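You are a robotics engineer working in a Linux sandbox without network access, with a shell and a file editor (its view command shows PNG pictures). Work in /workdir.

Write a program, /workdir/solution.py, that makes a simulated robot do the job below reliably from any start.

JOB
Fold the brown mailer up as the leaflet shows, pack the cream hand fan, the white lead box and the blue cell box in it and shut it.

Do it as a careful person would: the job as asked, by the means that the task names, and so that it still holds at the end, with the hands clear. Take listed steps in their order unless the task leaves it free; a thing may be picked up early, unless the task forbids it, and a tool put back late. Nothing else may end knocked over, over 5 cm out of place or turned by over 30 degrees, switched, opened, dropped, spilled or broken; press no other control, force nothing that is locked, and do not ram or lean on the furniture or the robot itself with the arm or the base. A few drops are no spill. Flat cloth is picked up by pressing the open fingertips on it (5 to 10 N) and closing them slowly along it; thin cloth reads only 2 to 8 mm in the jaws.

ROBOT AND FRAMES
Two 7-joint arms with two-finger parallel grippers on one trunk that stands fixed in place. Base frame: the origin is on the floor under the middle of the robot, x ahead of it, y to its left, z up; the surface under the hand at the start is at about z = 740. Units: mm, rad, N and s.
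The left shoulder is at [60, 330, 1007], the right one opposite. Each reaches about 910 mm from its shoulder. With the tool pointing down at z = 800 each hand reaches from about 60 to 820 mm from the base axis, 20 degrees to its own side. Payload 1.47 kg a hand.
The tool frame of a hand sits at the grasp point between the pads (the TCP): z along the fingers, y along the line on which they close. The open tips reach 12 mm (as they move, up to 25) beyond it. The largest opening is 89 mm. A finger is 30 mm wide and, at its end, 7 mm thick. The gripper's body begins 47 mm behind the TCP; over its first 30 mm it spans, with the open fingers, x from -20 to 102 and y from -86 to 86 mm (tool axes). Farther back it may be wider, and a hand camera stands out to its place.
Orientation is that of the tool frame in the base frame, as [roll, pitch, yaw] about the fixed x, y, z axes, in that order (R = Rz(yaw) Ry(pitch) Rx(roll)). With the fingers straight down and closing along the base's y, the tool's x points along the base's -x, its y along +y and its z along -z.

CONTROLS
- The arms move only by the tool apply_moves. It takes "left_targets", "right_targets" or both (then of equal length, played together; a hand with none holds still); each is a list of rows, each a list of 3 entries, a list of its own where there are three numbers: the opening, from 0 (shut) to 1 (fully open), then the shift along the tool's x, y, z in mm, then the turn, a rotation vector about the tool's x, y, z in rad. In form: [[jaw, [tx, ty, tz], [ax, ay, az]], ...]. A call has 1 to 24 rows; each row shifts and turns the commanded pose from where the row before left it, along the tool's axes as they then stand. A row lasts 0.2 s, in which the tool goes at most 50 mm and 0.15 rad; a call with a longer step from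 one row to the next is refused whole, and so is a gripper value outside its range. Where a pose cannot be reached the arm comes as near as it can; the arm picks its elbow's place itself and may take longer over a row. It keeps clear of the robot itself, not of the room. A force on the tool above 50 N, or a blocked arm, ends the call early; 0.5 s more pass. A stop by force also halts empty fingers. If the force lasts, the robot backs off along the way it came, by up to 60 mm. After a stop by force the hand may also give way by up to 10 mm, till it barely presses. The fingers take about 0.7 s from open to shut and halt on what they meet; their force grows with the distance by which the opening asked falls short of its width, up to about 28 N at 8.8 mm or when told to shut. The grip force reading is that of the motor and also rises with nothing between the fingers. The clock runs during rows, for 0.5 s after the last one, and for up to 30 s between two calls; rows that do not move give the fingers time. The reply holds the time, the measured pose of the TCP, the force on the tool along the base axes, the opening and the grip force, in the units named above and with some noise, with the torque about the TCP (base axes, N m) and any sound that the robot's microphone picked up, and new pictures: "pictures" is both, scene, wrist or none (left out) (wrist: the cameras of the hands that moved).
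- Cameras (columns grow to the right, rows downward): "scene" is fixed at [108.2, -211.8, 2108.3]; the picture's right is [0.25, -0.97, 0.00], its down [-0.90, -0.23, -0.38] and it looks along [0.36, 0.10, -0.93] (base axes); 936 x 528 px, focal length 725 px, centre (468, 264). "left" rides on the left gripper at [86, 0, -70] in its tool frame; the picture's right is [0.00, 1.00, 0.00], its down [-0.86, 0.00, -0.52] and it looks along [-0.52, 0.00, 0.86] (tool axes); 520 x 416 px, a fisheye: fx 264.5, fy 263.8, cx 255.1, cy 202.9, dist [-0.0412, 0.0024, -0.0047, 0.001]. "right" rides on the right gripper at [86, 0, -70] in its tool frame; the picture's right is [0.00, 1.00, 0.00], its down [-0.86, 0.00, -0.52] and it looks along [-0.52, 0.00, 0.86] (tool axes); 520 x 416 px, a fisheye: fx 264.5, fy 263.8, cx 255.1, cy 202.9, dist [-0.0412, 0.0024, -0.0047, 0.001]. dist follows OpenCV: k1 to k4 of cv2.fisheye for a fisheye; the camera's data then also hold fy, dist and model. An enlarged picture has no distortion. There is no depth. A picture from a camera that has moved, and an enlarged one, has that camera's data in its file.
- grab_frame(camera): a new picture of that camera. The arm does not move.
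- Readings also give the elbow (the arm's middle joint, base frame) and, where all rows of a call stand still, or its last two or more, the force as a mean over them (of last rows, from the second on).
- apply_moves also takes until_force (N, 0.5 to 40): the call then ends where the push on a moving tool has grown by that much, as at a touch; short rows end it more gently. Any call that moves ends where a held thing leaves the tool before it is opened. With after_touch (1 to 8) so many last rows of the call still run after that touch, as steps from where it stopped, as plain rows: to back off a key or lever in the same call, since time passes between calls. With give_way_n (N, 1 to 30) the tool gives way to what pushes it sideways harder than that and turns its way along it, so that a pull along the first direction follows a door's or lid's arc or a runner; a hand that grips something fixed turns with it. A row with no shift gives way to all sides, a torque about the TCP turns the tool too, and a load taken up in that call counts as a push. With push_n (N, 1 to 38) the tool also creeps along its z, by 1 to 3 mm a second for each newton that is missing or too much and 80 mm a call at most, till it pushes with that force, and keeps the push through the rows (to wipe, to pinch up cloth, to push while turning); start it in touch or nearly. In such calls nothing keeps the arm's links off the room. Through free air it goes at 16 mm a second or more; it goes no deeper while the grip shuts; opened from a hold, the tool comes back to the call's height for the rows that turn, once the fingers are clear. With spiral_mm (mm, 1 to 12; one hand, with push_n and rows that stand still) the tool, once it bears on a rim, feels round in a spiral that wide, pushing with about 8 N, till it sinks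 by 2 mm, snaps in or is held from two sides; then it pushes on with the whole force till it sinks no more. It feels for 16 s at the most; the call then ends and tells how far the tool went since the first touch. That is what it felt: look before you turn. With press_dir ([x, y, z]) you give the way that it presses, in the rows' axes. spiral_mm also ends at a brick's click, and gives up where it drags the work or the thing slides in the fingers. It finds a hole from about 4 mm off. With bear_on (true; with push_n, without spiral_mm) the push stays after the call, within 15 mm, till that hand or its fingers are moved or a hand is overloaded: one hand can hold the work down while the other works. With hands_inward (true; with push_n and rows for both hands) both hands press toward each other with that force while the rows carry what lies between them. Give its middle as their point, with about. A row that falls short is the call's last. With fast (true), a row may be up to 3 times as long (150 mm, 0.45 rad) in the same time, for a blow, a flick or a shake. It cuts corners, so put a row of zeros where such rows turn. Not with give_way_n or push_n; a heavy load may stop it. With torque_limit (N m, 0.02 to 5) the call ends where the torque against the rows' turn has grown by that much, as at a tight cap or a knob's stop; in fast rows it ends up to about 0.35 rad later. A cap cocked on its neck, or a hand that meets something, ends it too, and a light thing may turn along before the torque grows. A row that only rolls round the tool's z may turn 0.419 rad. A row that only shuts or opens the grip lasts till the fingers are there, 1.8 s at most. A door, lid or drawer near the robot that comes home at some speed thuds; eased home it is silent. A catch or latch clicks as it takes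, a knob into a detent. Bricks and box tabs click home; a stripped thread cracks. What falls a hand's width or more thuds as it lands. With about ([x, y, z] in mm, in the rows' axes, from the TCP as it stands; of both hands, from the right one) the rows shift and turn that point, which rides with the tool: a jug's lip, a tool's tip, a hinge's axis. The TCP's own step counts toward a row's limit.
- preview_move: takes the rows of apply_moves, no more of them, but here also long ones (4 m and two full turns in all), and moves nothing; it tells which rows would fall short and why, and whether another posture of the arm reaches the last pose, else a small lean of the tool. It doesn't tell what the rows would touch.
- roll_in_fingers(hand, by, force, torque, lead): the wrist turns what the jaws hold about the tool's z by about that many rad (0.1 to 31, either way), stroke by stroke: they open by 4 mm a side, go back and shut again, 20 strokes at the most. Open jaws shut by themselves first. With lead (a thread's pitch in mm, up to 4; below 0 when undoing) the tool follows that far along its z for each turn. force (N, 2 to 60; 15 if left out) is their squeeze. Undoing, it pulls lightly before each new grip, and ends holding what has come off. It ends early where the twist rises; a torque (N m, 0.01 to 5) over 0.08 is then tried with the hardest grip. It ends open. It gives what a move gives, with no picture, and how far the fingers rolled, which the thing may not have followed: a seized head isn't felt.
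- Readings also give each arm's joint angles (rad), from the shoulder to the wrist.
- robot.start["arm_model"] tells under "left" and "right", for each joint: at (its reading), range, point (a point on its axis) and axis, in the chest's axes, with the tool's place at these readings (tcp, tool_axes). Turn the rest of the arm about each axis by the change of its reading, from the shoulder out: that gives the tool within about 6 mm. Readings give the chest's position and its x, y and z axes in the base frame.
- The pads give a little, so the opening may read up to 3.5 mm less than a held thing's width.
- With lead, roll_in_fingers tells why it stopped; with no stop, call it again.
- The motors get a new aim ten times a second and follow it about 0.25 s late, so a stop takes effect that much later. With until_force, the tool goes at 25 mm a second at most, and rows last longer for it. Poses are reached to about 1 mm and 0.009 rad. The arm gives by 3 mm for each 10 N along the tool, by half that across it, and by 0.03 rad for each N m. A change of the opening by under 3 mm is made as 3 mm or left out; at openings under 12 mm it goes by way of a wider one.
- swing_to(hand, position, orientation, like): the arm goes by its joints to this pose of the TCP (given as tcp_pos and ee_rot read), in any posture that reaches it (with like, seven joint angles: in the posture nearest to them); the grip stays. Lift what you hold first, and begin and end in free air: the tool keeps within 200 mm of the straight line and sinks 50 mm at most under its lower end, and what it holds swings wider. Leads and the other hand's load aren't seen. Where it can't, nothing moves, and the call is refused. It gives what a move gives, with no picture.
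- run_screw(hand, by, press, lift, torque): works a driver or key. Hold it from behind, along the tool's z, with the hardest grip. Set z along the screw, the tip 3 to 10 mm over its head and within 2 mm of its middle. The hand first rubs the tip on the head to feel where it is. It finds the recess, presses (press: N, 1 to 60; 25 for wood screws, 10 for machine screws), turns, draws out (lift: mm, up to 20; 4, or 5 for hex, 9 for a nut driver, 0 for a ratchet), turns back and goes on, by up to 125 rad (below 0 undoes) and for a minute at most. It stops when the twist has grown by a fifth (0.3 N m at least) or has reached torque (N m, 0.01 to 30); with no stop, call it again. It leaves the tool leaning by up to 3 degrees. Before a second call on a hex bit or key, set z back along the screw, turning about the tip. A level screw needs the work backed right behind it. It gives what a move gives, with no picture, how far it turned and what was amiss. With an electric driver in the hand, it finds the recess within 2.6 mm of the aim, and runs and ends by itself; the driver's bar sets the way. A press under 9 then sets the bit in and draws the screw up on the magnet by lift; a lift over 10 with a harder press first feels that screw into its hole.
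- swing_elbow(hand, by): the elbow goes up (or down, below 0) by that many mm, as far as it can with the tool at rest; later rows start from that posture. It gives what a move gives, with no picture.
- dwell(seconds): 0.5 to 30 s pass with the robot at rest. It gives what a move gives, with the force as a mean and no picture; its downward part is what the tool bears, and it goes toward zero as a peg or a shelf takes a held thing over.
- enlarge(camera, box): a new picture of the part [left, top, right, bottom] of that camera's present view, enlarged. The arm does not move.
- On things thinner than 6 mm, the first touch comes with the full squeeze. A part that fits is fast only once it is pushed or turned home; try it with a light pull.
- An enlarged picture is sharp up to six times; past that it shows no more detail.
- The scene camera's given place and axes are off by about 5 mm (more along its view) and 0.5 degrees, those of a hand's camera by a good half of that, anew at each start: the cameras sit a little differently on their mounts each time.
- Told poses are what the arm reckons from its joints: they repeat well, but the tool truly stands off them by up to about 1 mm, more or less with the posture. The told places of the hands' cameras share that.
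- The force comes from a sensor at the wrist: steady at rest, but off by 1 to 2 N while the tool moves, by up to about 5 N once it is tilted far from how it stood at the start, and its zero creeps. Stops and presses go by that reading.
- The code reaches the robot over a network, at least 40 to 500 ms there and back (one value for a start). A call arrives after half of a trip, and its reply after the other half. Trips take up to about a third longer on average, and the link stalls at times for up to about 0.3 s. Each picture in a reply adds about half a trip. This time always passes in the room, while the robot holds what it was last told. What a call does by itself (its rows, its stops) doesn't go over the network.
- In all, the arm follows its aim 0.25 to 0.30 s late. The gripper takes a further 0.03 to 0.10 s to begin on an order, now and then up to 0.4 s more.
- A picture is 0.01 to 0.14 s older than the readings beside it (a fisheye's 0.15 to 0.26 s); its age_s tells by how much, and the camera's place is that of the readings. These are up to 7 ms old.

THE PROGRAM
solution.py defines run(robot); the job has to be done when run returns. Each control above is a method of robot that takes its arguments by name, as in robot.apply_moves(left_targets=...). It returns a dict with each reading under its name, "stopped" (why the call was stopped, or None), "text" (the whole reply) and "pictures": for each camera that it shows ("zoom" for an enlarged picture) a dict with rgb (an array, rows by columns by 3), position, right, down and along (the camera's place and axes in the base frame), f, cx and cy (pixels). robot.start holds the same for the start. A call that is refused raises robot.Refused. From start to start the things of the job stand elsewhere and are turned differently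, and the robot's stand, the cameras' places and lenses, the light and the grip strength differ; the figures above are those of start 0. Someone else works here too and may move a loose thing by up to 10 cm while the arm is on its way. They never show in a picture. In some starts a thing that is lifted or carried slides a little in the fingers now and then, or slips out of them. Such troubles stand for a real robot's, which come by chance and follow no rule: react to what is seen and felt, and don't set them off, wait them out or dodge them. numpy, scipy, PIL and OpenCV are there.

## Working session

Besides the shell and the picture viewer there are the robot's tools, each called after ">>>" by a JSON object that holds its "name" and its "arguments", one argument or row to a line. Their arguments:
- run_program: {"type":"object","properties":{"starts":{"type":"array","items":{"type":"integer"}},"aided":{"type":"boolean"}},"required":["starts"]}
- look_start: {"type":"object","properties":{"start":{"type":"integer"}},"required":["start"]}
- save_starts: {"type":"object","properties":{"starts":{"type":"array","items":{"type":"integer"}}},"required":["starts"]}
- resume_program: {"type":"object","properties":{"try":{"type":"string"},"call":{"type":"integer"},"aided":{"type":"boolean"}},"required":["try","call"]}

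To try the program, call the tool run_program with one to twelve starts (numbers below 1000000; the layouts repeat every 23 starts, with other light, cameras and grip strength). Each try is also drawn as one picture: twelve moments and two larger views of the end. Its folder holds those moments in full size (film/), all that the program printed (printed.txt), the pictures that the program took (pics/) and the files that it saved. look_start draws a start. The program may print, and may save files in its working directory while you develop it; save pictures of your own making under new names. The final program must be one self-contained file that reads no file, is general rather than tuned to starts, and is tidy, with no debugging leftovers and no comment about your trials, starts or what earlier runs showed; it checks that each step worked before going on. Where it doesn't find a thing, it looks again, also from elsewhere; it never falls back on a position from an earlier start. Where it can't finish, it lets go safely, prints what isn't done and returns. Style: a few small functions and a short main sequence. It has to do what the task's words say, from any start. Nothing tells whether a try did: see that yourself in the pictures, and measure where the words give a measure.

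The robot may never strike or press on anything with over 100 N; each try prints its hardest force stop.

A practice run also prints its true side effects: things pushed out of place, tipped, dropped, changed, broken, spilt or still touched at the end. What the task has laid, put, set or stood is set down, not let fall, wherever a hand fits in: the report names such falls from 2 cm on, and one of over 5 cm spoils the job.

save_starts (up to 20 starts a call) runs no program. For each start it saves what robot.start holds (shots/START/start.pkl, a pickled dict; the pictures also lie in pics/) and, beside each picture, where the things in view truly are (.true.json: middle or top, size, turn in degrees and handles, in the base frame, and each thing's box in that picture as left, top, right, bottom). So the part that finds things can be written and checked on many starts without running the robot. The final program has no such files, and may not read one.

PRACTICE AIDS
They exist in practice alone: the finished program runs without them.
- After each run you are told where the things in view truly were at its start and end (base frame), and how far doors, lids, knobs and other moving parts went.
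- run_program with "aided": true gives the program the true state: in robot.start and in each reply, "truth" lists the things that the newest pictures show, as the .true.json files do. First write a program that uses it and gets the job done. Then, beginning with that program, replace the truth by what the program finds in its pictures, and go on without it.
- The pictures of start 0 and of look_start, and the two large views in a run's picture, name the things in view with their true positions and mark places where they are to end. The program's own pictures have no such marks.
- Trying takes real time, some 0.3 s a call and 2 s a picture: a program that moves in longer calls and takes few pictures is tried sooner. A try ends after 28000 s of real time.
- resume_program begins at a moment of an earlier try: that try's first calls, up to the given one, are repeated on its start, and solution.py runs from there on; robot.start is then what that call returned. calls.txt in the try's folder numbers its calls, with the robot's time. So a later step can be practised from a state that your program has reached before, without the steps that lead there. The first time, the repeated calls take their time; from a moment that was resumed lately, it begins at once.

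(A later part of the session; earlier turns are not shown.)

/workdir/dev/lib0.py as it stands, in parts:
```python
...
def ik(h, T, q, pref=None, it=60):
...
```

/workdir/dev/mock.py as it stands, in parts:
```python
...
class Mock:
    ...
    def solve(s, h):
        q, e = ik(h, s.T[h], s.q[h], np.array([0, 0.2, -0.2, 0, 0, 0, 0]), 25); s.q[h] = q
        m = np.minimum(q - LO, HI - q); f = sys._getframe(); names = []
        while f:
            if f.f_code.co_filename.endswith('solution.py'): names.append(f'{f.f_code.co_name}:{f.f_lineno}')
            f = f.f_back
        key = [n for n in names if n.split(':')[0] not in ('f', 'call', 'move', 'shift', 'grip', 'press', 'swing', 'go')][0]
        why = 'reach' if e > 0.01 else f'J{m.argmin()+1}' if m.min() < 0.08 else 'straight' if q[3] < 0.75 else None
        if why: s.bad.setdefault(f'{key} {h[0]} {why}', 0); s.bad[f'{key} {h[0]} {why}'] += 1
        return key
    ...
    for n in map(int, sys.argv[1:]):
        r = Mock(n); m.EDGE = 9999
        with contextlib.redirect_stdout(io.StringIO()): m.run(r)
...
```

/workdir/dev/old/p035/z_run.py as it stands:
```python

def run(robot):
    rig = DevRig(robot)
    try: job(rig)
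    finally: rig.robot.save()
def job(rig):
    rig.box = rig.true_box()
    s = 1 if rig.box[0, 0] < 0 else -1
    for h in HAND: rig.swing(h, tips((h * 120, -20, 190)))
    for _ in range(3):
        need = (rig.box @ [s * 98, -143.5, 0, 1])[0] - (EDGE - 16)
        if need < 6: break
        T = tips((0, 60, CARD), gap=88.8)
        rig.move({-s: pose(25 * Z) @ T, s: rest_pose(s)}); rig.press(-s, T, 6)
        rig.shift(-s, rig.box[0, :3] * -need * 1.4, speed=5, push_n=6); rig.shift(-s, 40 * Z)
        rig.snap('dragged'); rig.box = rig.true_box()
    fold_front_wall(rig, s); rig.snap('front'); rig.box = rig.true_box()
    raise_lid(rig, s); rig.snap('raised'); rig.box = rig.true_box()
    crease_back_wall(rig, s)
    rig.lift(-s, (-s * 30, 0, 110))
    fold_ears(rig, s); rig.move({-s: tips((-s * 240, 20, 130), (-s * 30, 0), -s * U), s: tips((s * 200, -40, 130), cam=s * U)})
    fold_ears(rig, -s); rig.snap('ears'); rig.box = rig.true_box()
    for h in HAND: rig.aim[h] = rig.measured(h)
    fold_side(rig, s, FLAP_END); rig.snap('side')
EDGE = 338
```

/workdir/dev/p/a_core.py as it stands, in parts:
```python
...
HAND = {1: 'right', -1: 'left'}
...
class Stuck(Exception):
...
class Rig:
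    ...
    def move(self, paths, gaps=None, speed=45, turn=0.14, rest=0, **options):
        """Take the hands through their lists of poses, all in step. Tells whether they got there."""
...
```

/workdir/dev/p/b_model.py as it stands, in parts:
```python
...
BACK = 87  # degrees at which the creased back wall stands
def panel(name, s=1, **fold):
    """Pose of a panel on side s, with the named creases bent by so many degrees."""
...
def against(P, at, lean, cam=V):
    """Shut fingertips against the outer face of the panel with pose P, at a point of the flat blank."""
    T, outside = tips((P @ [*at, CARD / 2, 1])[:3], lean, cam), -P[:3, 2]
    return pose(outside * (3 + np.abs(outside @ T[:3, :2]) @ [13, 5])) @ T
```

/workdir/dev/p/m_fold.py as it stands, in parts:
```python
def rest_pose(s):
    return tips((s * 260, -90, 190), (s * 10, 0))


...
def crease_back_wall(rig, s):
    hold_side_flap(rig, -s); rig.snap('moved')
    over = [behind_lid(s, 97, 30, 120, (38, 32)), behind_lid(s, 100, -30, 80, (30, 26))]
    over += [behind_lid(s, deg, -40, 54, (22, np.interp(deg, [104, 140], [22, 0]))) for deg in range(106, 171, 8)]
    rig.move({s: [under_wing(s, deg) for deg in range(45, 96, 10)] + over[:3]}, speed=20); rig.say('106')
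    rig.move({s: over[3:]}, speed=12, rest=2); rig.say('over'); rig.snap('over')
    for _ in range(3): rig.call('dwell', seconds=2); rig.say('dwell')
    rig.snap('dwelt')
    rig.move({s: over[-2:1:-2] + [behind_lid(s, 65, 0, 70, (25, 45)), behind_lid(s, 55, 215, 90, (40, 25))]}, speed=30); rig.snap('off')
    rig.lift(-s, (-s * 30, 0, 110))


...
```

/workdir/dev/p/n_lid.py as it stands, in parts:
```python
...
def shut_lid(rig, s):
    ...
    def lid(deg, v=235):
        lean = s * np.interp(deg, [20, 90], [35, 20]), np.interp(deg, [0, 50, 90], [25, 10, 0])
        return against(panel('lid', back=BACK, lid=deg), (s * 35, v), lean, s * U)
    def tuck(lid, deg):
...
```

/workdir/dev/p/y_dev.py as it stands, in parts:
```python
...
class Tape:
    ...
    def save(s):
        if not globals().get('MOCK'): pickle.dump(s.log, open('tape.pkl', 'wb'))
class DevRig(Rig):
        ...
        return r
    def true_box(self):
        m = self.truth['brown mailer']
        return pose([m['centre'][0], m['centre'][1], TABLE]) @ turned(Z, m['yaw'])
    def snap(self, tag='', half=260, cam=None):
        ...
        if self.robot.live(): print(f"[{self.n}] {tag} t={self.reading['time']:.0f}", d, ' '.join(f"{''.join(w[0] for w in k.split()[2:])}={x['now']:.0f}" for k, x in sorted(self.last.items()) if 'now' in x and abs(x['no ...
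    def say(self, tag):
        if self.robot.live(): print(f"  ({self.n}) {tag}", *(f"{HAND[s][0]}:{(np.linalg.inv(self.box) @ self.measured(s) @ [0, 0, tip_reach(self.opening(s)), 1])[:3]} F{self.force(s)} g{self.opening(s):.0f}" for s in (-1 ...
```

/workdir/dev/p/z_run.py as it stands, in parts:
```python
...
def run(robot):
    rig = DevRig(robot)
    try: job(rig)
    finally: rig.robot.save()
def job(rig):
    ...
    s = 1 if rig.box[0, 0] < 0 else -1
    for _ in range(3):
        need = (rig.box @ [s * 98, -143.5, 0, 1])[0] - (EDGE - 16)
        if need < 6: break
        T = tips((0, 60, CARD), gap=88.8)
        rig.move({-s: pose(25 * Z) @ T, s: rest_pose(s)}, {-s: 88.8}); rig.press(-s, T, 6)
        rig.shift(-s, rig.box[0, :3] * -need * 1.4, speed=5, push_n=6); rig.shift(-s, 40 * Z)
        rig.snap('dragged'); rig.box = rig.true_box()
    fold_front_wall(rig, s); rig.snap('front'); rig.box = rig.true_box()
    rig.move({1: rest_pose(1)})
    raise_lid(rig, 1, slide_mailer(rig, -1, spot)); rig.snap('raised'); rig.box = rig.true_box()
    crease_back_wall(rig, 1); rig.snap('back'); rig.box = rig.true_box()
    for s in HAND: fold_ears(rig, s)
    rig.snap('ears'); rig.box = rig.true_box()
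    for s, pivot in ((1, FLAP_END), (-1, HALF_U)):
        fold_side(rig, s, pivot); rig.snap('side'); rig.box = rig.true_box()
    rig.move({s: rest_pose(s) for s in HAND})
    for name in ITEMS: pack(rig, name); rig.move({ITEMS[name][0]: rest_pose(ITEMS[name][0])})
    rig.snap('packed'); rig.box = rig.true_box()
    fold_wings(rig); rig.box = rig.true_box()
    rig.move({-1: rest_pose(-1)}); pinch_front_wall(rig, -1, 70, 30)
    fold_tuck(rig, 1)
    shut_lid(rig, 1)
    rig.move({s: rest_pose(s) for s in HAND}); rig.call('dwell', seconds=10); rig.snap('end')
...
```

```bash
cd /workdir; python3 - <<'E'
p='dev/p/n_lid.py'; t=open(p).read()
t=t.replace('''        lean = s * np.interp(deg, [20, 90], [35, 20]), np.interp(deg, [0, 50, 90], [25, 10, 0])
        return against(panel('lid', back=BACK, lid=deg), (s * 35, v), lean, s * U)''','''        return against(panel('lid', back=BACK, lid=deg), (s * 35, v), (s * 25, np.interp(deg, [0, 50], [15, 0])))''')
open(p,'w').write(t)
p='dev/p/y_dev.py'; t=open(p).read()
t=t.replace('''    def say(self, tag):''','''    def expect(self, **want):
        if globals().get('MOCK'): return
        now = {''.join(w[0] for w in k.split()[2:]): x['now'] for k, x in self.truth.items() if 'now' in x}
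        for k, lo in want.items():
            if now.get(k, 0) < lo: raise Stuck(f'{k}={now.get(k)}')
        self.box = self.true_box()
    def say(self, tag):''')
open(p,'w').write(t)
p='dev/p/z_run.py'; t=open(p).read()
t=t.replace("rig.snap('front'); rig.box = rig.true_box()","rig.snap('front'); rig.expect(fw=60)")
t=t.replace("rig.snap('raised'); rig.box = rig.true_box()","rig.snap('raised'); rig.expect(bw=20)")
t=t.replace("rig.snap('back'); rig.box = rig.true_box()","rig.snap('back'); rig.expect(bw=80)")
t=t.replace("rig.snap('ears'); rig.box = rig.true_box()","rig.snap('ears'); rig.expect(lfe=60, rfe=60, lbe=60, rbe=60)")
t=t.replace("rig.snap('side'); rig.box = rig.true_box()","rig.snap('side'); rig.expect(**{HAND[s][0] + 'iw': 80})")
t=t.replace("    finally: rig.robot.save()","    except Stuck as e: print('STUCK', e)\n    finally: rig.robot.save()")
open(p,'w').write(t)
E
dev/mk; dev/lidsim 'rig.swing(1, tips((100,-20,330),(25,-40),U)); pinch_front_wall(rig, -1, 70, 30); shut_lid(rig,1)' "llw=60 rlw=60 tuck=56" | grep '>' ; python3 dev/mock.py 5
```

```text
   pinch_front_wall:232 l.fing>fw:0.4
   shut_lid:374 l.fing>fw:0.5
   shut_lid:375 l.fing>fw:0.5
   shut_lid:379 l.pad>tuck:2.8
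   shut_lid:380 l.pad>tuck:2.5
5 [514.0, 52.0] -69.0 955s 340 calls {'job:455 r reach': 1, 'job:455 l reach': 1, 'pick:180 l reach': 412, 'pick:180 r reach': 616, 'pick:180 r straight': 2, 'pick:180 r J4': 17, 'pick:181 r J4': 15, 'pick:182 r J4': 3, 'park:190 r J4': 5, 'park:191 r J4': 1, 'park:192 r J4': 3, 'fold_front_wall:219 r J4': 11, 'fold_front_wall:220 r J4': 11, 'lift:124 r J4': 3, 'job:469 r J4': 7, 'slide_mailer:250 l reach': 371, 'raise_lid:257 l reach': 324, 'raise_lid:257 r J4': 6, 'raise_lid:257 r straight': 1, 'raise_lid:257 r reach': 317, 'raise_lid:258 r reach': 5, 'raise_lid:259 r reach': 4, 'raise_lid:260 l reach': 5, 'raise_lid:261 l reach': 1, 'raise_lid:263 l reach': 2, 'raise_lid:264 l reach': 4, 'raise_lid:265 l reach': 12, 'raise_lid:266 r reach': 14, 'raise_lid:267 r reach': 6, 'lift:124 l reach': 11, 'hold_side_flap:273 l reach': 9, 'hold_side_flap:274 l reach': 10, 'crease_back_wall:281 r reach': 22, 'crease_back_wall:282 r reach': 10, 'crease_back_wall:285 r reach': 17, 'fold_ears:298 l reach': 27, 'fold_ears:298 r reach': 27, 'fold_ears:300 l reach': 12, 'fold_ears:302 r reach': 7, 'fold_ears:303 r reach': 40, 'fold_ears:304 r reach': 10, 'fold_ears:300 r reach': 12, 'fold_ears:302 l reach': 7, 'fold_ears:303 l reach': 40, 'fold_ears:304 l reach': 10, 'lift:124 r reach': 5, 'fold_side:317 r reach': 14, 'pinch_front_wall:230 l reach': 3, 'pinch_front_wall:231 l reach': 3, 'pinch_front_wall:232 l reach': 1, 'fold_side:320 l reach': 2, 'fold_side:321 r reach': 6, 'fold_side:322 l reach': 5, 'fold_side:322 r reach': 5, 'fold_side:323 l reach': 4, 'fold_side:324 r reach': 16, 'fold_side:325 r reach': 16, 'fold_side:326 r reach': 13, 'fold_side:328 r reach': 8, 'fold_side:329 r reach': 8, 'fold_side:330 r reach': 3, 'fold_side:331 l reach': 1, 'fold_side:317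 l reach': 13, 'pinch_front_wall:230 r reach': 3, 'pinch_front_wall:231 r reach': 3, 'pinch_front_wall:232 r reach': 1, 'fold_side:320 r reach': 2, 'fold_side:321 l reach': 6, 'fold_side:323 r reach': 4, 'fold_side:324 l reach': 16, 'fold_side:325 l reach': 16, 'fold_side:326 l reach': 13, 'fold_side:328 l reach': 8, 'fold_side:329 l reach': 8, 'fold_side:330 l reach': 3, 'fold_side:331 r reach': 1, 'job:476 l reach': 12, 'job:476 r reach': 12, 'pack:199 l reach': 269, 'pack:200 l reach': 7, 'pack:201 l reach': 1, 'pack:202 l reach': 6, 'job:477 l reach': 14, 'pack:199 r J4': 17, 'pack:199 r straight': 1, 'pack:199 r reach': 535, 'pack:200 r reach': 14, 'pack:201 r reach': 2, 'pack:202 r reach': 12, 'job:477 r reach': 24, 'fold_wings:341 l reach': 205, 'fold_wings:341 r reach': 210, 'fold_wings:341 r straight': 1, 'fold_tuck:359 r straight': 1, 'fold_tuck:360 r straight': 1, 'shut_lid:374 r reach': 8, 'shut_lid:375 r reach': 5, 'shut_lid:375 r straight': 1}
```

```bash
cd /workdir; sed -i 's/r = Mock(n); m.EDGE = 9999/r = Mock(n); m.EDGE = 360/' dev/mock.py; python3 - <<'E'
p='dev/p/y_dev.py'; t=open(p).read()
t=t.replace('''    def true_box(self):
''','''    def true_box(self):
        if globals().get('MOCK') and getattr(self, 'placed', False): return self.box
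''')
open(p,'w').write(t)
p='dev/p/z_run.py'; t=open(p).read()
t=t.replace("    rig.move({1: rest_pose(1)})\n","    rig.move({1: rest_pose(1)}); rig.placed = True\n")
open(p,'w').write(t)
E
dev/mk; python3 dev/mock.py 5
```

```text
5 [514.0, 52.0] -69.0 339s 230 calls {'crease_back_wall:285 r reach': 2, 'crease_back_wall:285 r J4': 7, 'fold_ears:298 r J4': 27, 'fold_ears:302 r J4': 7, 'fold_ears:303 r J4': 40, 'fold_ears:304 r J4': 10, 'fold_ears:300 r J4': 12, 'lift:124 r J4': 5, 'fold_side:317 r J4': 14, 'fold_side:321 r J4': 6, 'fold_side:322 r J4': 5, 'fold_side:324 r J4': 16, 'fold_side:325 r J4': 16, 'fold_side:326 r J4': 13, 'fold_side:328 r J4': 8, 'fold_side:329 r J4': 8, 'fold_side:330 r J4': 3, 'pinch_front_wall:230 r J4': 3, 'pinch_front_wall:231 r J4': 3, 'pinch_front_wall:232 r J4': 1, 'fold_side:320 r J4': 2, 'fold_side:323 r J4': 4, 'fold_side:331 r J4': 1, 'job:477 r J4': 12, 'pick:180 r J4': 15, 'pick:181 r J4': 10, 'pick:182 r J4': 2, 'pack:199 r J4': 29, 'pack:200 r J4': 14, 'pack:201 r J4': 2, 'pack:202 r J4': 12, 'job:478 r J4': 24, 'fold_wings:341 r J4': 12, 'fold_wings:342 r J4': 8, 'fold_wings:343 r J4': 1, 'fold_wings:345 r J4': 25, 'fold_wings:346 r J4': 12, 'fold_wings:347 r J4': 1, 'fold_wings:348 r J4': 4, 'fold_tuck:359 r J4': 20, 'fold_tuck:360 r J4': 3, 'fold_tuck:361 r J4': 1, 'fold_tuck:362 r J4': 12, 'fold_tuck:363 r J4': 10, 'fold_tuck:364 r J4': 1, 'fold_tuck:365 r J4': 2, 'shut_lid:374 r J4': 20, 'shut_lid:375 r J4': 9, 'shut_lid:378 r J4': 12, 'shut_lid:380 r J4': 9, 'shut_lid:382 r J4': 6, 'shut_lid:383 r J4': 5, 'shut_lid:384 r J4': 2, 'job:484 r J4': 6}
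```

```bash
cd /workdir; sed -i 's/\[behind_lid(s, 65, 0, 70, (25, 45)), behind_lid(s, 55, 215, 90, (40, 25))\]/[behind_lid(s, 82, 0, 80, (25, 24)), behind_lid(s, 76, 230, 110, (28, 15))]/' dev/p/m_fold.py
python3 - <<'E'
p='/workdir/dev/mock.py'; t=open(p).read()
t=t.replace("25); s.q[h] = q\n","25)\n        if q[3] < 0.45: q2 = q.copy(); q2[1] -= 0.3; q2[3] = 1.0; q, e = ik(h, s.T[h], q2, np.array([0, 0.2, -0.2, 0, 0, 0, 0]), 25)\n        s.q[h] = q\n")
open(p,'w').write(t)
E
dev/mk; python3 dev/mock.py 5; SPOT=470 python3 dev/msim.py 5 'rig.swing(1, under_wing(1, 35)); crease_back_wall(rig, 1)' 'fw=74 bw=36' q
```

```text
5 [514.0, 52.0] -69.0 338s 230 calls {'fold_tuck:362 r J5': 3, 'fold_tuck:363 r J5': 9}
   hold_side_flap:273 r.link>rlw:2.8 r.fing>rlw:1.8 r.knuck>rlw:-0.1 r.inner>rlw:-0.8
   hold_side_flap:274 r.link>rlw:0.0 r.knuck>rlw:-0.1
[moved] fw=74 bw=45 lid=2 rlw=15
   crease_back_wall:281 r.link>rlw:0.3 r.knuck>rlw:-0.0
[over] fw=74 bw=170 rlw=12
[dwelt] fw=74 bw=170 rlw=12
   crease_back_wall:285 r.block>lid:-0.0
[off] fw=74 bw=90 rlw=12
[end] fw=74 bw=90 rlw=12
start 5 s=-1 33s {}
```

>>> {"name": "run_program", "arguments": {
  "starts": [5],
  "aided": true
}}

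```text
start 5: the program ran to its end; ended at 197 s after 128 calls; force stops 0; side effects: none; picture: runs/036_start5/film.png
truly, at the start (base frame, mm): brown mailer middle [514.0, 52.0, 741.0], turned -69.0 degrees; cream hand fan middle [646.0, 377.0, 761.0], turned -78.0 degrees; brown mailer inside top [518.0, 54.0, 743.0], turned -69.0 degrees; white lead box middle [451.0, -251.0, 750.0], turned 117.0 degrees; blue cell box middle [658.0, -346.0, 751.0], turned -169.0 degrees; brown mailer left wall top middle [445.0, 229.0, 741.0], turned to 0.0 degrees (shut 90.0, open 0.0); brown mailer left outer wall middle [458.0, 194.0, 741.0], turned to 0.0 degrees (shut 90.0, open 0.0); brown mailer left inner wall middle [432.0, 263.0, 741.0], turned to 0.0 degrees (shut 90.0, open 0.0); brown mailer left front ear middle [358.0, 152.0, 741.0], turned to -0.0 degrees (shut 90.0, open 0.0); brown mailer right front ear middle [467.0, -127.0, 741.0], turned to -0.0 degrees (shut 90.0, open 0.0); brown mailer left back ear middle [561.0, 232.0, 741.0], turned to 0.0 degrees (shut 90.0, open 0.0); brown mailer right wall top middle [583.0, -125.0, 741.0], turned to 0.0 degrees (shut 90.0, open 0.0); brown mailer right inner wall middle [596.0, -159.0, 741.0], turned to 0.0 degrees (shut 90.0, open 0.0); brown mailer right outer wall middle [569.0, -90.0, 741.0], turned to 0.0 degrees (shut 90.0, open 0.0); brown mailer front wall middle [411.0, 12.0, 741.0], turned to 0.0 degrees (shut 90.0, open 0.0); brown mailer back wall middle [617.0, 92.0, 741.0], turned to -0.0 degrees (shut 90.0, open 0.0)
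truly, at the end (base frame, mm): brown mailer middle [452.0, -18.0, 741.0], turned -90.0 degrees; cream hand fan middle [646.0, 400.0, 761.0], turned -78.0 degrees; brown mailer inside top [456.0, -18.0, 743.0], turned -90.0 degrees; white lead box middle [451.0, -340.0, 750.0], turned 117.0 degrees; blue cell box middle [658.0, -346.0, 751.0], turned -169.0 degrees; brown mailer right inner wall middle [451.0, -171.0, 817.0], turned to 34.6 degrees (shut 90.0, open 0.0); brown mailer right lid wing middle [529.0, -151.0, 887.0], turned to 8.5 degrees (shut 90.0, open 0.0); brown mailer left front ear middle [399.0, 109.0, 782.0], turned to 70.4 degrees (shut 90.0, open 0.0); brown mailer right wall top middle [451.0, -190.0, 786.0], turned to 53.9 degrees (shut 90.0, open 0.0); brown mailer right front ear middle [399.0, -140.0, 782.0], turned to 78.1 degrees (shut 90.0, open 0.0); brown mailer front wall middle [366.0, -18.0, 774.0], turned to 74.8 degrees (shut 90.0, open 0.0); brown mailer right outer wall middle [451.0, -164.0, 762.0], turned to 37.3 degrees (shut 90.0, open 0.0); brown mailer right back ear middle [494.0, -137.0, 775.0], turned to 84.1 degrees (shut 90.0, open 0.0); brown mailer left lid wing middle [534.0, 114.0, 887.0], turned to 1.2 degrees (shut 90.0, open 0.0); brown mailer left back ear middle [498.0, 111.0, 775.0], turned to 65.4 degrees (shut 90.0, open 0.0); brown mailer left outer wall middle [453.0, 134.0, 742.0], turned to 0.3 degrees (shut 90.0, open 0.0)
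truly, parts that move: brown mailer left wall top turns from 90 (shut) to 0 (open) degrees: 0 at the start, 0 to 2.1 on the way, 1 at the end; brown mailer left outer wall turns from 90 (shut) to 0 (open) degrees: 0 at the start, -0.1 to 6.9 on the way, 0.3 at the end; brown mailer left inner wall turns from 90 (shut) to 0 (open) degrees: 0 at the start, 0 to 1.8 on the way, 1.6 at the end; brown mailer left front ear turns from 90 (shut) to 0 (open) degrees: -0 at the start, -21.4 to 138.4 on the way, 70.4 at the end; brown mailer right front ear turns from 90 (shut) to 0 (open) degrees: -0 at the start, -21.4 to 151.3 on the way, 78.1 at the end; brown mailer left back ear turns from 90 (shut) to 0 (open) degrees: 0 at the start, -73.2 to 129.3 on the way, 65.4 at the end; brown mailer right wall top turns from 90 (shut) to 0 (open) degrees: 0 at the start, 0 to 97.8 on the way, 53.9 at the end; brown mailer right inner wall turns from 90 (shut) to 0 (open) degrees: 0 at the start, 0 to 68 on the way, 34.6 at the end
ff t=113 d=(-0,-2,0) -0deg t0 lbe=-38 lfe=-4 liw=1 llw=1 lwt=2 rbe=-38 rlw=9
[76] back t=114 d=(-0,-2,0) -0deg t0 lbe=-38 lfe=-4 liw=1 llw=1 lwt=1 rbe=-38 rlw=9
[81] held t=122 d=(0,1,0) -0deg t0 bw=92 fw=68 lbe=-38 lfe=-4 liw=1 llw=1 lwt=1 rbe=-38 rlw=9
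  (83) ear l:[-66.2  14.9   2.6] F[-2.7 -1.6 18.3] g0 r:[77.5 43.  41.3] F[ 0.5 -0.2  0.5] g0
[84] ear t=129 d=(-1,3,0) 1deg t0 bw=85 fw=68 lbe=-37 lfe=-4 lwt=1 rbe=143 rlw=8
  (87) ear l:[-66.1  15.    2.6] F[-2.6 -1.6 18.3] g0 r:[ 76.5 -50.4  41. ] F[-0.1  0.7  0.6] g0
[88] ear t=136 d=(-1,3,0) 1deg t0 bw=84 fw=70 lbe=-37 lfe=-4 lwt=1 rbe=73 rfe=151
[95] held t=147 d=(19,-1,0) -1deg t0 bw=85 fw=68 lbe=-37 llw=1 rbe=73 rfe=78 rlw=8
  (97) ear l:[-77.4  43.8  40.8] F[-0.  -1.2  0.5] g0 r:[65.  13.8  2.6] F[ 0.1 -1.  17.3] g0
[98] ear t=153 d=(19,-1,0) -1deg t0 bw=80 fw=68 lbe=129 lfe=-4 liw=1 llw=1 lwt=1 rbe=73 rfe=78
  (101) ear l:[-76.2 -50.5  40. ] F[-0.4 -0.2  0.5] g0 r:[65.  13.9  2.6] F[-0.  -1.1 17.7] g0
[102] ear t=161 d=(19,-1,0) -1deg t0 bw=80 fw=72 lbe=66 lfe=138 liw=1 lwt=1 rbe=73 rfe=78
[105] ears t=164 d=(20,-1,0) -1deg t0 fw=70 lfe=71 liw=1 lwt=1 rbe=73 rfe=78 rlw=8
  (109) pinched l:[-78.5 -75.5  41.9] F[ 0.3 -0.9  2.5] g3 r:[305.7  -9.9 137. ] F[-0.3  0.1  0.6] g0
[112] under t=175 d=(-6,-1,38) 0deg t13 fw=82 lbe=65 lfe=70 liw=2 low=7 lwt=2 rbe=73 rfe=78 riw=2 row=4 rwt=2
  (114) bear l:[-78.1 -75.5  41.8] F[-1.6 -1.9 11.8] g3 r:[205.5 -10.   70. ] F[ 0.1 -0.  -0.5] g0
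[116] up t=181 d=(-2,2,0) 0deg t0 fw=90 lbe=65 lfe=70 low=1 lwt=1 rbe=88 rfe=89 riw=4 rlw=8 row=86 rwt=5
  (116)  l:[-77.3 -75.1  41.5] F[-0.6 -1.9 12.1] g3 r:[132.9  -9.7 112.3] F[ 0.6 -0.1  0.6] g0
[118] rolled t=185 d=(-2,2,0) 0deg t0 bw=86 fw=90 lbe=65 lfe=70 low=1 lwt=1 rbe=90 rfe=90 riw=56 row=89 rwt=98
  (118)  l:[-77.8 -75.1  41.4] F[-2.1 -2.8 12.7] g3 r:[ 75.1 -10.5  27.4] F[-2.9  0.2  2.3] g0
  (119) pushed l:[-68.9 -73.6  40.9] F[11.6  1.2 15.1] g3 r:[ 94.2 -14.1  26.6] F[-9.6 -0.8  0. ] g0
[120] pushed t=188 d=(11,1,1) -2deg t0 bw=86 fw=89 lbe=65 lfe=70 lwt=1 rbe=90 rfe=90 riw=68 row=89 rwt=95
[122] let go t=191 d=(3,1,1) -1deg t0 fw=90 lbe=65 lfe=70 lwt=1 rbe=81 rfe=86 riw=43 rlw=8 row=37 rwt=69
  (123) seated l:[-75.2 -74.6  40.5] F[ 2.3 -0.8 12.1] g3 r:[117.4  -8.8  72. ] F[-0.9 -0.3  2.2] g0
[124] seated t=193 d=(3,1,0) 0deg t0 fw=90 lbe=65 lfe=70 lwt=1 rbe=84 rfe=85 riw=49 rlw=8 row=33 rwt=75
[128] side t=197 d=(2,2,0) 0deg t0 fw=75 lbe=65 lfe=70 llw=1 rbe=84 rfe=78 riw=35 rlw=8 row=37 rwt=54
STUCK riw=34.6
```

```bash
cd /workdir; cat > dev/pr <<'E'
#!/bin/bash
# pr RUN [grep pattern]: compact printed.txt
cat /workdir/runs/$1*/printed.txt | sed -E 's/ [a-z]+=-?[12]\b//g; s/ +/ /g; s/\[ /[/g; s/([0-9])\.[0-9]*/\1/g' | cut -c1-${W:-190}
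E
chmod +x dev/pr; dev/pr 036
```

```text
 (7) gripped l:[-372 174 9] F[0 -0 0] g36 r:[300 -19 202 ] F[-0 0 0] g89
 (15) gripped l:[-394 174 121] F[0 0 0] g56 r:[250 0 8] F[-0 0 0] g30
[26] dragged t=36 d=(-7,-19,0) 0deg t0 
 (30) press l:[-98 -164 69] F[0 -0 0] g0 r:[18 22 3] F[-0 0 16] g0
 (32) 40 l:[-99 -139 21] F[-1 -5 -1] g0 r:[18 23 3] F[-0 2 16] g0
 (33) over l:[-96 -40 27] F[-1 -7 9] g0 r:[18 23 3] F[1 0 18] g0
[34] over t=51 d=(0,4,0) -2deg t0 fw=145 lfe=-21 rfe=-21
[37] front t=55 d=(0,3,0) -2deg t0 fw=74 lfe=-6 rfe=-6
[46] under t=70 d=(-15,0,85) 0deg t22 fw=84 lfe=-6 low=5 rfe=-6
[48] lowered t=72 d=(-2,-1,24) 1deg t17 fw=106 lfe=-6 rlw=5
 (48) l:[-60 -75 43] F[-1 -0 2] g3 r:[131 215 69] F[0 0 -0] g0
 (54) held l:[-25 -0 7] F[-0 -0 14] g0 r:[130 215 69] F[0 -0 -2] g0
[55] held t=80 d=(-3,3,0) 1deg t0 bw=25 fw=74 lfe=-4 l=7 rlw=24
 (56) 95 l:[-25 -0 7] F[-0 0 14] g0 r:[94 77 156] F[0 1 1] g0
[57] 95 t=84 d=(-3,4,0) 1deg t0 bw=93 fw=74 lfe=-4 l=7 rlw=10
[60] raised t=87 d=(-4,3,0) 1deg t0 bw=37 fw=74 lfe=-4 rlw=10
[65] moved t=93 d=(-0,-1,0) -0deg t0 bw=37 fw=74 lfe=-4 rlw=10
 (66) 106 l:[-167 -9 8] F[0 -3 19] g0 r:[-40 76 57] F[0 2 2] g0
 (67) over l:[-166 -9 8] F[0 -3 18] g0 r:[-39 39 38] F[6 7 32] g0
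[68] over t=101 d=(-0,-1,0) -0deg t0 bw=145 fw=74 lbe=-16 lfe=-4 rbe=-16 rlw=10
 (69) dwell l:[-167 -9 8] F[0 -3 19 ] g0 r:[-39 35 32] F[4 6 23] g0
 (70) dwell l:[-167 -9 8] F[0 -3 19] g0 r:[-39 31 24] F[1 7 11] g0
 (71) dwell l:[-167 -9 8] F[0 -3 19] g0 r:[-39 31 23] F[1 7 11] g0
[72] dwelt t=109 d=(-0,-1,0) -0deg t0 bw=161 fw=68 lbe=-73 lfe=-4 rbe=-73 rlw=9
[74] off t=113 d=(-0,-2,0) -0deg t0 lbe=-38 lfe=-4 rbe=-38 rlw=9
[76] back t=114 d=(-0,-2,0) -0deg t0 lbe=-38 lfe=-4 rbe=-38 rlw=9
[81] held t=122 d=(0,1,0) -0deg t0 bw=92 fw=68 lbe=-38 lfe=-4 rbe=-38 rlw=9
 (83) ear l:[-66 14 2] F[-2 -1 18] g0 r:[77 43 41] F[0 -0 0] g0
[84] ear t=129 d=(-1,3,0) 1deg t0 bw=85 fw=68 lbe=-37 lfe=-4 rbe=143 rlw=8
 (87) ear l:[-66 15 2] F[-2 -1 18] g0 r:[76 -50 41 ] F[-0 0 0] g0
[88] ear t=136 d=(-1,3,0) 1deg t0 bw=84 fw=70 lbe=-37 lfe=-4 rbe=73 rfe=151
[95] held t=147 d=(19,-1,0) -1deg t0 bw=85 fw=68 lbe=-37 rbe=73 rfe=78 rlw=8
 (97) ear l:[-77 43 40] F[-0 -1 0] g0 r:[65 13 2] F[0 -1 17] g0
[98] ear t=153 d=(19,-1,0) -1deg t0 bw=80 fw=68 lbe=129 lfe=-4 rbe=73 rfe=78
 (101) ear l:[-76 -50 40 ] F[-0 -0 0] g0 r:[65 13 2] F[-0 -1 17] g0
[102] ear t=161 d=(19,-1,0) -1deg t0 bw=80 fw=72 lbe=66 lfe=138 rbe=73 rfe=78
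[105] ears t=164 d=(20,-1,0) -1deg t0 fw=70 lfe=71 rbe=73 rfe=78 rlw=8
 (109) pinched l:[-78 -75 41] F[0 -0 2] g3 r:[305 -9 137 ] F[-0 0 0] g0
[112] under t=175 d=(-6,-1,38) 0deg t13 fw=82 lbe=65 lfe=70 low=7 rbe=73 rfe=78 row=4
 (114) bear l:[-78 -75 41] F[-1 -1 11] g3 r:[205 -10 70 ] F[0 -0 -0] g0
[116] up t=181 d=(-2,2,0) 0deg t0 fw=90 lbe=65 lfe=70 rbe=88 rfe=89 riw=4 rlw=8 row=86 rwt=5
 (116) l:[-77 -75 41] F[-0 -1 12] g3 r:[132 -9 112] F[0 -0 0] g0
[118] rolled t=185 d=(-2,2,0) 0deg t0 bw=86 fw=90 lbe=65 lfe=70 rbe=90 rfe=90 riw=56 row=89 rwt=98
 (118) l:[-77 -75 41] F[-2 -2 12] g3 r:[75 -10 27] F[-2 0 2] g0
 (119) pushed l:[-68 -73 40] F[11 1 15] g3 r:[94 -14 26] F[-9 -0 0 ] g0
[120] pushed t=188 d=(11,1,1) -2deg t0 bw=86 fw=89 lbe=65 lfe=70 rbe=90 rfe=90 riw=68 row=89 rwt=95
[122] let go t=191 d=(3,1,1) -1deg t0 fw=90 lbe=65 lfe=70 rbe=81 rfe=86 riw=43 rlw=8 row=37 rwt=69
 (123) seated l:[-75 -74 40] F[2 -0 12] g3 r:[117 -8 72 ] F[-0 -0 2] g0
[124] seated t=193 d=(3,1,0) 0deg t0 fw=90 lbe=65 lfe=70 rbe=84 rfe=85 riw=49 rlw=8 row=33 rwt=75
[128] side t=197 d=(2,2,0) 0deg t0 fw=75 lbe=65 lfe=70 rbe=84 rfe=78 riw=35 rlw=8 row=37 rwt=54
STUCK riw=34
```

```bash
cd /workdir; ls dev dev/p runs | head -100; cat dev/p/a_core.py dev/p/b_model.py
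```

```text
dev:
blank.png
blankview.py
e1.py
e2.py
e3.py
e4.py
e5.py
e6.py
e7.py
e8.py
g1.png
g2.png
gripview.py
handview.py
jv.py
kin_test.py
leaf.png
lib0.py
lidsim
m_fold_keep.py
minisim.py
mk
mk.sh
mock.py
msim.py
old
orthos.png
orthos.py
p
pr
rp
scenes0.png
scenes1.png
scenes2.png
scenes3.png
scenes_rest.png
sheet.png
sheet.py
tape.py

dev/p:
a_core.py
b_model.py
k_items.py
m_fold.py
n_lid.py
y_dev.py
z_run.py

runs:
003_start5
004_start5
005_start5
006_start5
007_start5
008_start5
009_start5
010_start5
011_start5
012_start5
013_start5
014_start5
015_start5
016_start5
017_start5
018_start5
019_start5
020_start1
020_start5
021_start5
022_start5
023_start5
024_start5
025_start5
026_start5
027_start5
028_start5
029_start5
030_start5
031_start5
032_start5
033_start5
034_start5
035_start5
036_start5
import numpy as np, cv2
from scipy.spatial.transform import Rotation as Rot

TABLE = 740.0
HAND = {1: 'right', -1: 'left'}
U, V, Z = np.eye(3)


def unit(v):
    return np.asarray(v, float) / np.linalg.norm(v)


def cos(deg):
    return np.cos(np.radians(deg))


def sin(deg):
    return np.sin(np.radians(deg))


def pose(p=(0, 0, 0), R=np.eye(3)):
    T = np.eye(4)
    T[:3, :3], T[:3, 3] = R, p
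    return T


def turned(axis, deg, about=(0, 0, 0)):
    R = Rot.from_rotvec(unit(axis) * np.radians(deg)).as_matrix()
    return pose(about - R @ about, R)


def step_between(A, B):
    """Shift and turn that take pose A to pose B, in A's axes."""
    D = np.linalg.inv(A) @ B
    return D[:3, 3], Rot.from_matrix(D[:3, :3]).as_rotvec()


def tip_reach(gap):
    """How far the fingertips stand beyond the TCP at this opening."""
    return np.sqrt(55 ** 2 - (gap / 2 - 8.9) ** 2) - 29.8


def tips(p, lean=(0, 0), cam=V, gap=0, off=(0, 0, 0)):
    """Hand pose with the fingertips (plus off, in tool axes) at p. The hand leans by
    lean degrees toward +u and +v, and its camera stands out toward cam."""
    z = -unit([*np.tan(np.radians(lean)), 1])
    x = unit(cam - z * (cam @ z))
    R = np.column_stack([x, np.cross(z, x), z])
    return pose(p - R @ (np.array(off) + [0, 0, tip_reach(gap)]), R)


class Stuck(Exception):
    pass


class Rig:
    """Both arms, moved by poses given in the frame `box`."""

    def __init__(self, robot):
        self.robot, self.reading, self.box = robot, robot.start, pose((0, 0, TABLE))
        self.aim = {s: self.measured(s) for s in HAND}
        self.gap = {s: self.opening(s) for s in HAND}

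    def call(self, name, **args):
        reply = getattr(self.robot, name)(**args)
        if 'left_tcp_pos' in reply:
            self.reading = reply
        return reply

    def measured(self, s):
        r, h = self.reading, HAND[s]
        return pose(r[h + '_tcp_pos'], Rot.from_euler('xyz', r[h + '_ee_rot']).as_matrix())

    def here(self, s):
        return np.linalg.inv(self.box) @ self.aim[s]

    def opening(self, s):
        return self.reading[HAND[s] + '_finger_gap']

    def force(self, s):
        return self.box[:3, :3].T @ self.reading[HAND[s] + '_contact_force']

    def move(self, paths, gaps=None, speed=45, turn=0.14, rest=0, **options):
        """Take the hands through their lists of poses, all in step. Tells whether they got there."""
        paths = {s: [self.box @ T for T in (p if isinstance(p, list) else [p])] for s, p in paths.items()}
        self.gap.update(gaps or {})
        ways = {s: [self.aim[s]] for s in paths}
        for i in range(max(map(len, paths.values()))):
            steps = {s: step_between(ways[s][-1], p[min(i, len(p) - 1)]) for s, p in paths.items()}
            n = int(max(max(np.linalg.norm(d) / speed, np.linalg.norm(w) / turn) for d, w in steps.values()) + 0.999) or 1
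            for s, (d, w) in steps.items():
                A = ways[s][-1]
                ways[s] += [A @ pose(d * k / n, Rot.from_rotvec(w * k / n).as_matrix()) for k in range(1, n + 1)]
        ways = {s: way + way[-1:] * rest for s, way in ways.items()}
        for first in range(0, len(ways[s]) - 1, 24):
            parts = {s: way[first:first + 25] for s, way in ways.items()}
            rows = {HAND[s] + '_targets': [[min(1.0, self.gap[s] / 88.8), *(x.tolist() for x in step_between(A, B))]
                                           for A, B in zip(part, part[1:])] for s, part in parts.items()}
            reply = self.call('apply_moves', **rows, **options)
            short = bool(reply['stopped']) or 'out of reach' in reply['text']
            for s, part in parts.items():
                self.aim[s] = self.measured(s) if short or 'push_n' in options else part[-1]
            if short:
                if 'until_force' not in options: print('SHORT', reply['time'], reply['stopped'] or [l for l in reply['text'].split('\n') if 'out of reach' in l])  # DEV
                return False
        return True

    def shift(self, s, d, **options):
        return self.move({s: pose(d) @ self.here(s)}, **options)

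    def grip(self, s, gap):
        self.move({s: self.here(s)}, {s: gap})
        return self.opening(s)

    def press(self, s, T, force=15, against=(0, 0, 0)):
        """Bring the tips down to T and keep bearing on what lies there, braced against a coming push."""
        self.move({s: pose(4 * Z) @ T}, speed=12)
        bear = dict(push_n=force, bear_on=True, press_dir=(-self.aim[s][2, :3]).tolist())
        self.move({s: self.here(s)}, rest=4, **bear)
        self.shift(s, (self.force(s) - against) * [0.45, 0.45, 0], rest=2, **bear)

    def lift(self, s, d):
        """Leave a contact; the arm's give is then gone from its reading."""
        self.shift(s, d)
        self.aim[s] = self.measured(s)

    def swing(self, s, T):
        T = self.box @ T
        aside = np.arctan2(T[1, 3] + 330 * s, T[0, 3] - 60)
        self.call('swing_to', hand=HAND[s], position=T[:3, 3].tolist(), like=[s * aside + 0.2, 0.1, -0.2, 2.1, 0, 1.0, s * aside * s],
                  orientation=Rot.from_matrix(T[:3, :3]).as_euler('xyz').tolist())
        self.aim[s] = self.measured(s)


# The mailer's frame: u to the right, v toward the lid, z up, from the middle of the floor's underside.
HALF_U, HALF_V, CARD, WALL, FLAP_END = 118.2, 76.4, 2.8, 67.0, 259.5
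PANELS = {  # parent, a point of the crease, and the outline of the flat blank's right half
    'floor': (None, None, [(0, -76.4), (118.2, -76.4), (118.2, 76.4), (0, 76.4)]),
    'front': ('floor', -HALF_V * V, [(0, -76.4), (115.1, -76.4), (115.1, -143.5), (11, -143.5), (0, -133)]),
    'back': ('floor', HALF_V * V, [(0, 76.4), (115.1, 76.4), (115.1, 144.9), (0, 144.9)]),
    'front_ear': ('front', 115.1 * U, [(115.1, -78), (186, -79), (186, -124), (162, -138), (115.1, -141)]),
    'back_ear': ('back', 115.1 * U, [(115.1, 78), (186, 79), (186, 124), (162, 138), (115.1, 141)]),
    'outer': ('floor', HALF_U * U, [(118.2, -76.4), (186.2, -76.4), (186.2, 76.4), (118.2, 76.4)]),
    'top': ('outer', 186.2 * U, [(186.2, -73), (193.1, -73), (193.1, 73), (186.2, 73)]),
    'inner': ('top', 193.1 * U, [(193.1, -73), (259.5, -70), (261, 0), (259.5, 70), (193.1, 73)]),
    'lid': ('back', 144.9 * V, [(0, 144.9), (107.5, 144.9), (107.5, 294), (0, 294)]),
    'wing': ('lid', 107.5 * U, [(107.5, 147), (122, 152), (138, 165), (153, 186), (165, 210), (165, 266), (107.5, 287)]),
    'tuck': ('lid', 294 * V, [(0, 294), (102, 294), (102, 334), (96, 349), (80, 356), (0, 356)])}
BACK = 87  # degrees at which the creased back wall stands


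def panel(name, s=1, **fold):
    """Pose of a panel on side s, with the named creases bent by so many degrees."""
    parent, crease, _ = PANELS[name]
    if parent is None:
        return np.eye(4)
    crease = crease * [s, 1, 1]
    return panel(parent, s, **fold) @ turned(np.cross(crease, Z), fold.get(name, 0), crease + CARD / 2 * Z)


def against(P, at, lean, cam=V):
    """Shut fingertips against the outer face of the panel with pose P, at a point of the flat blank."""
    T, outside = tips((P @ [*at, CARD / 2, 1])[:3], lean, cam), -P[:3, 2]
    return pose(outside * (3 + np.abs(outside @ T[:3, :2]) @ [13, 5])) @ T
```

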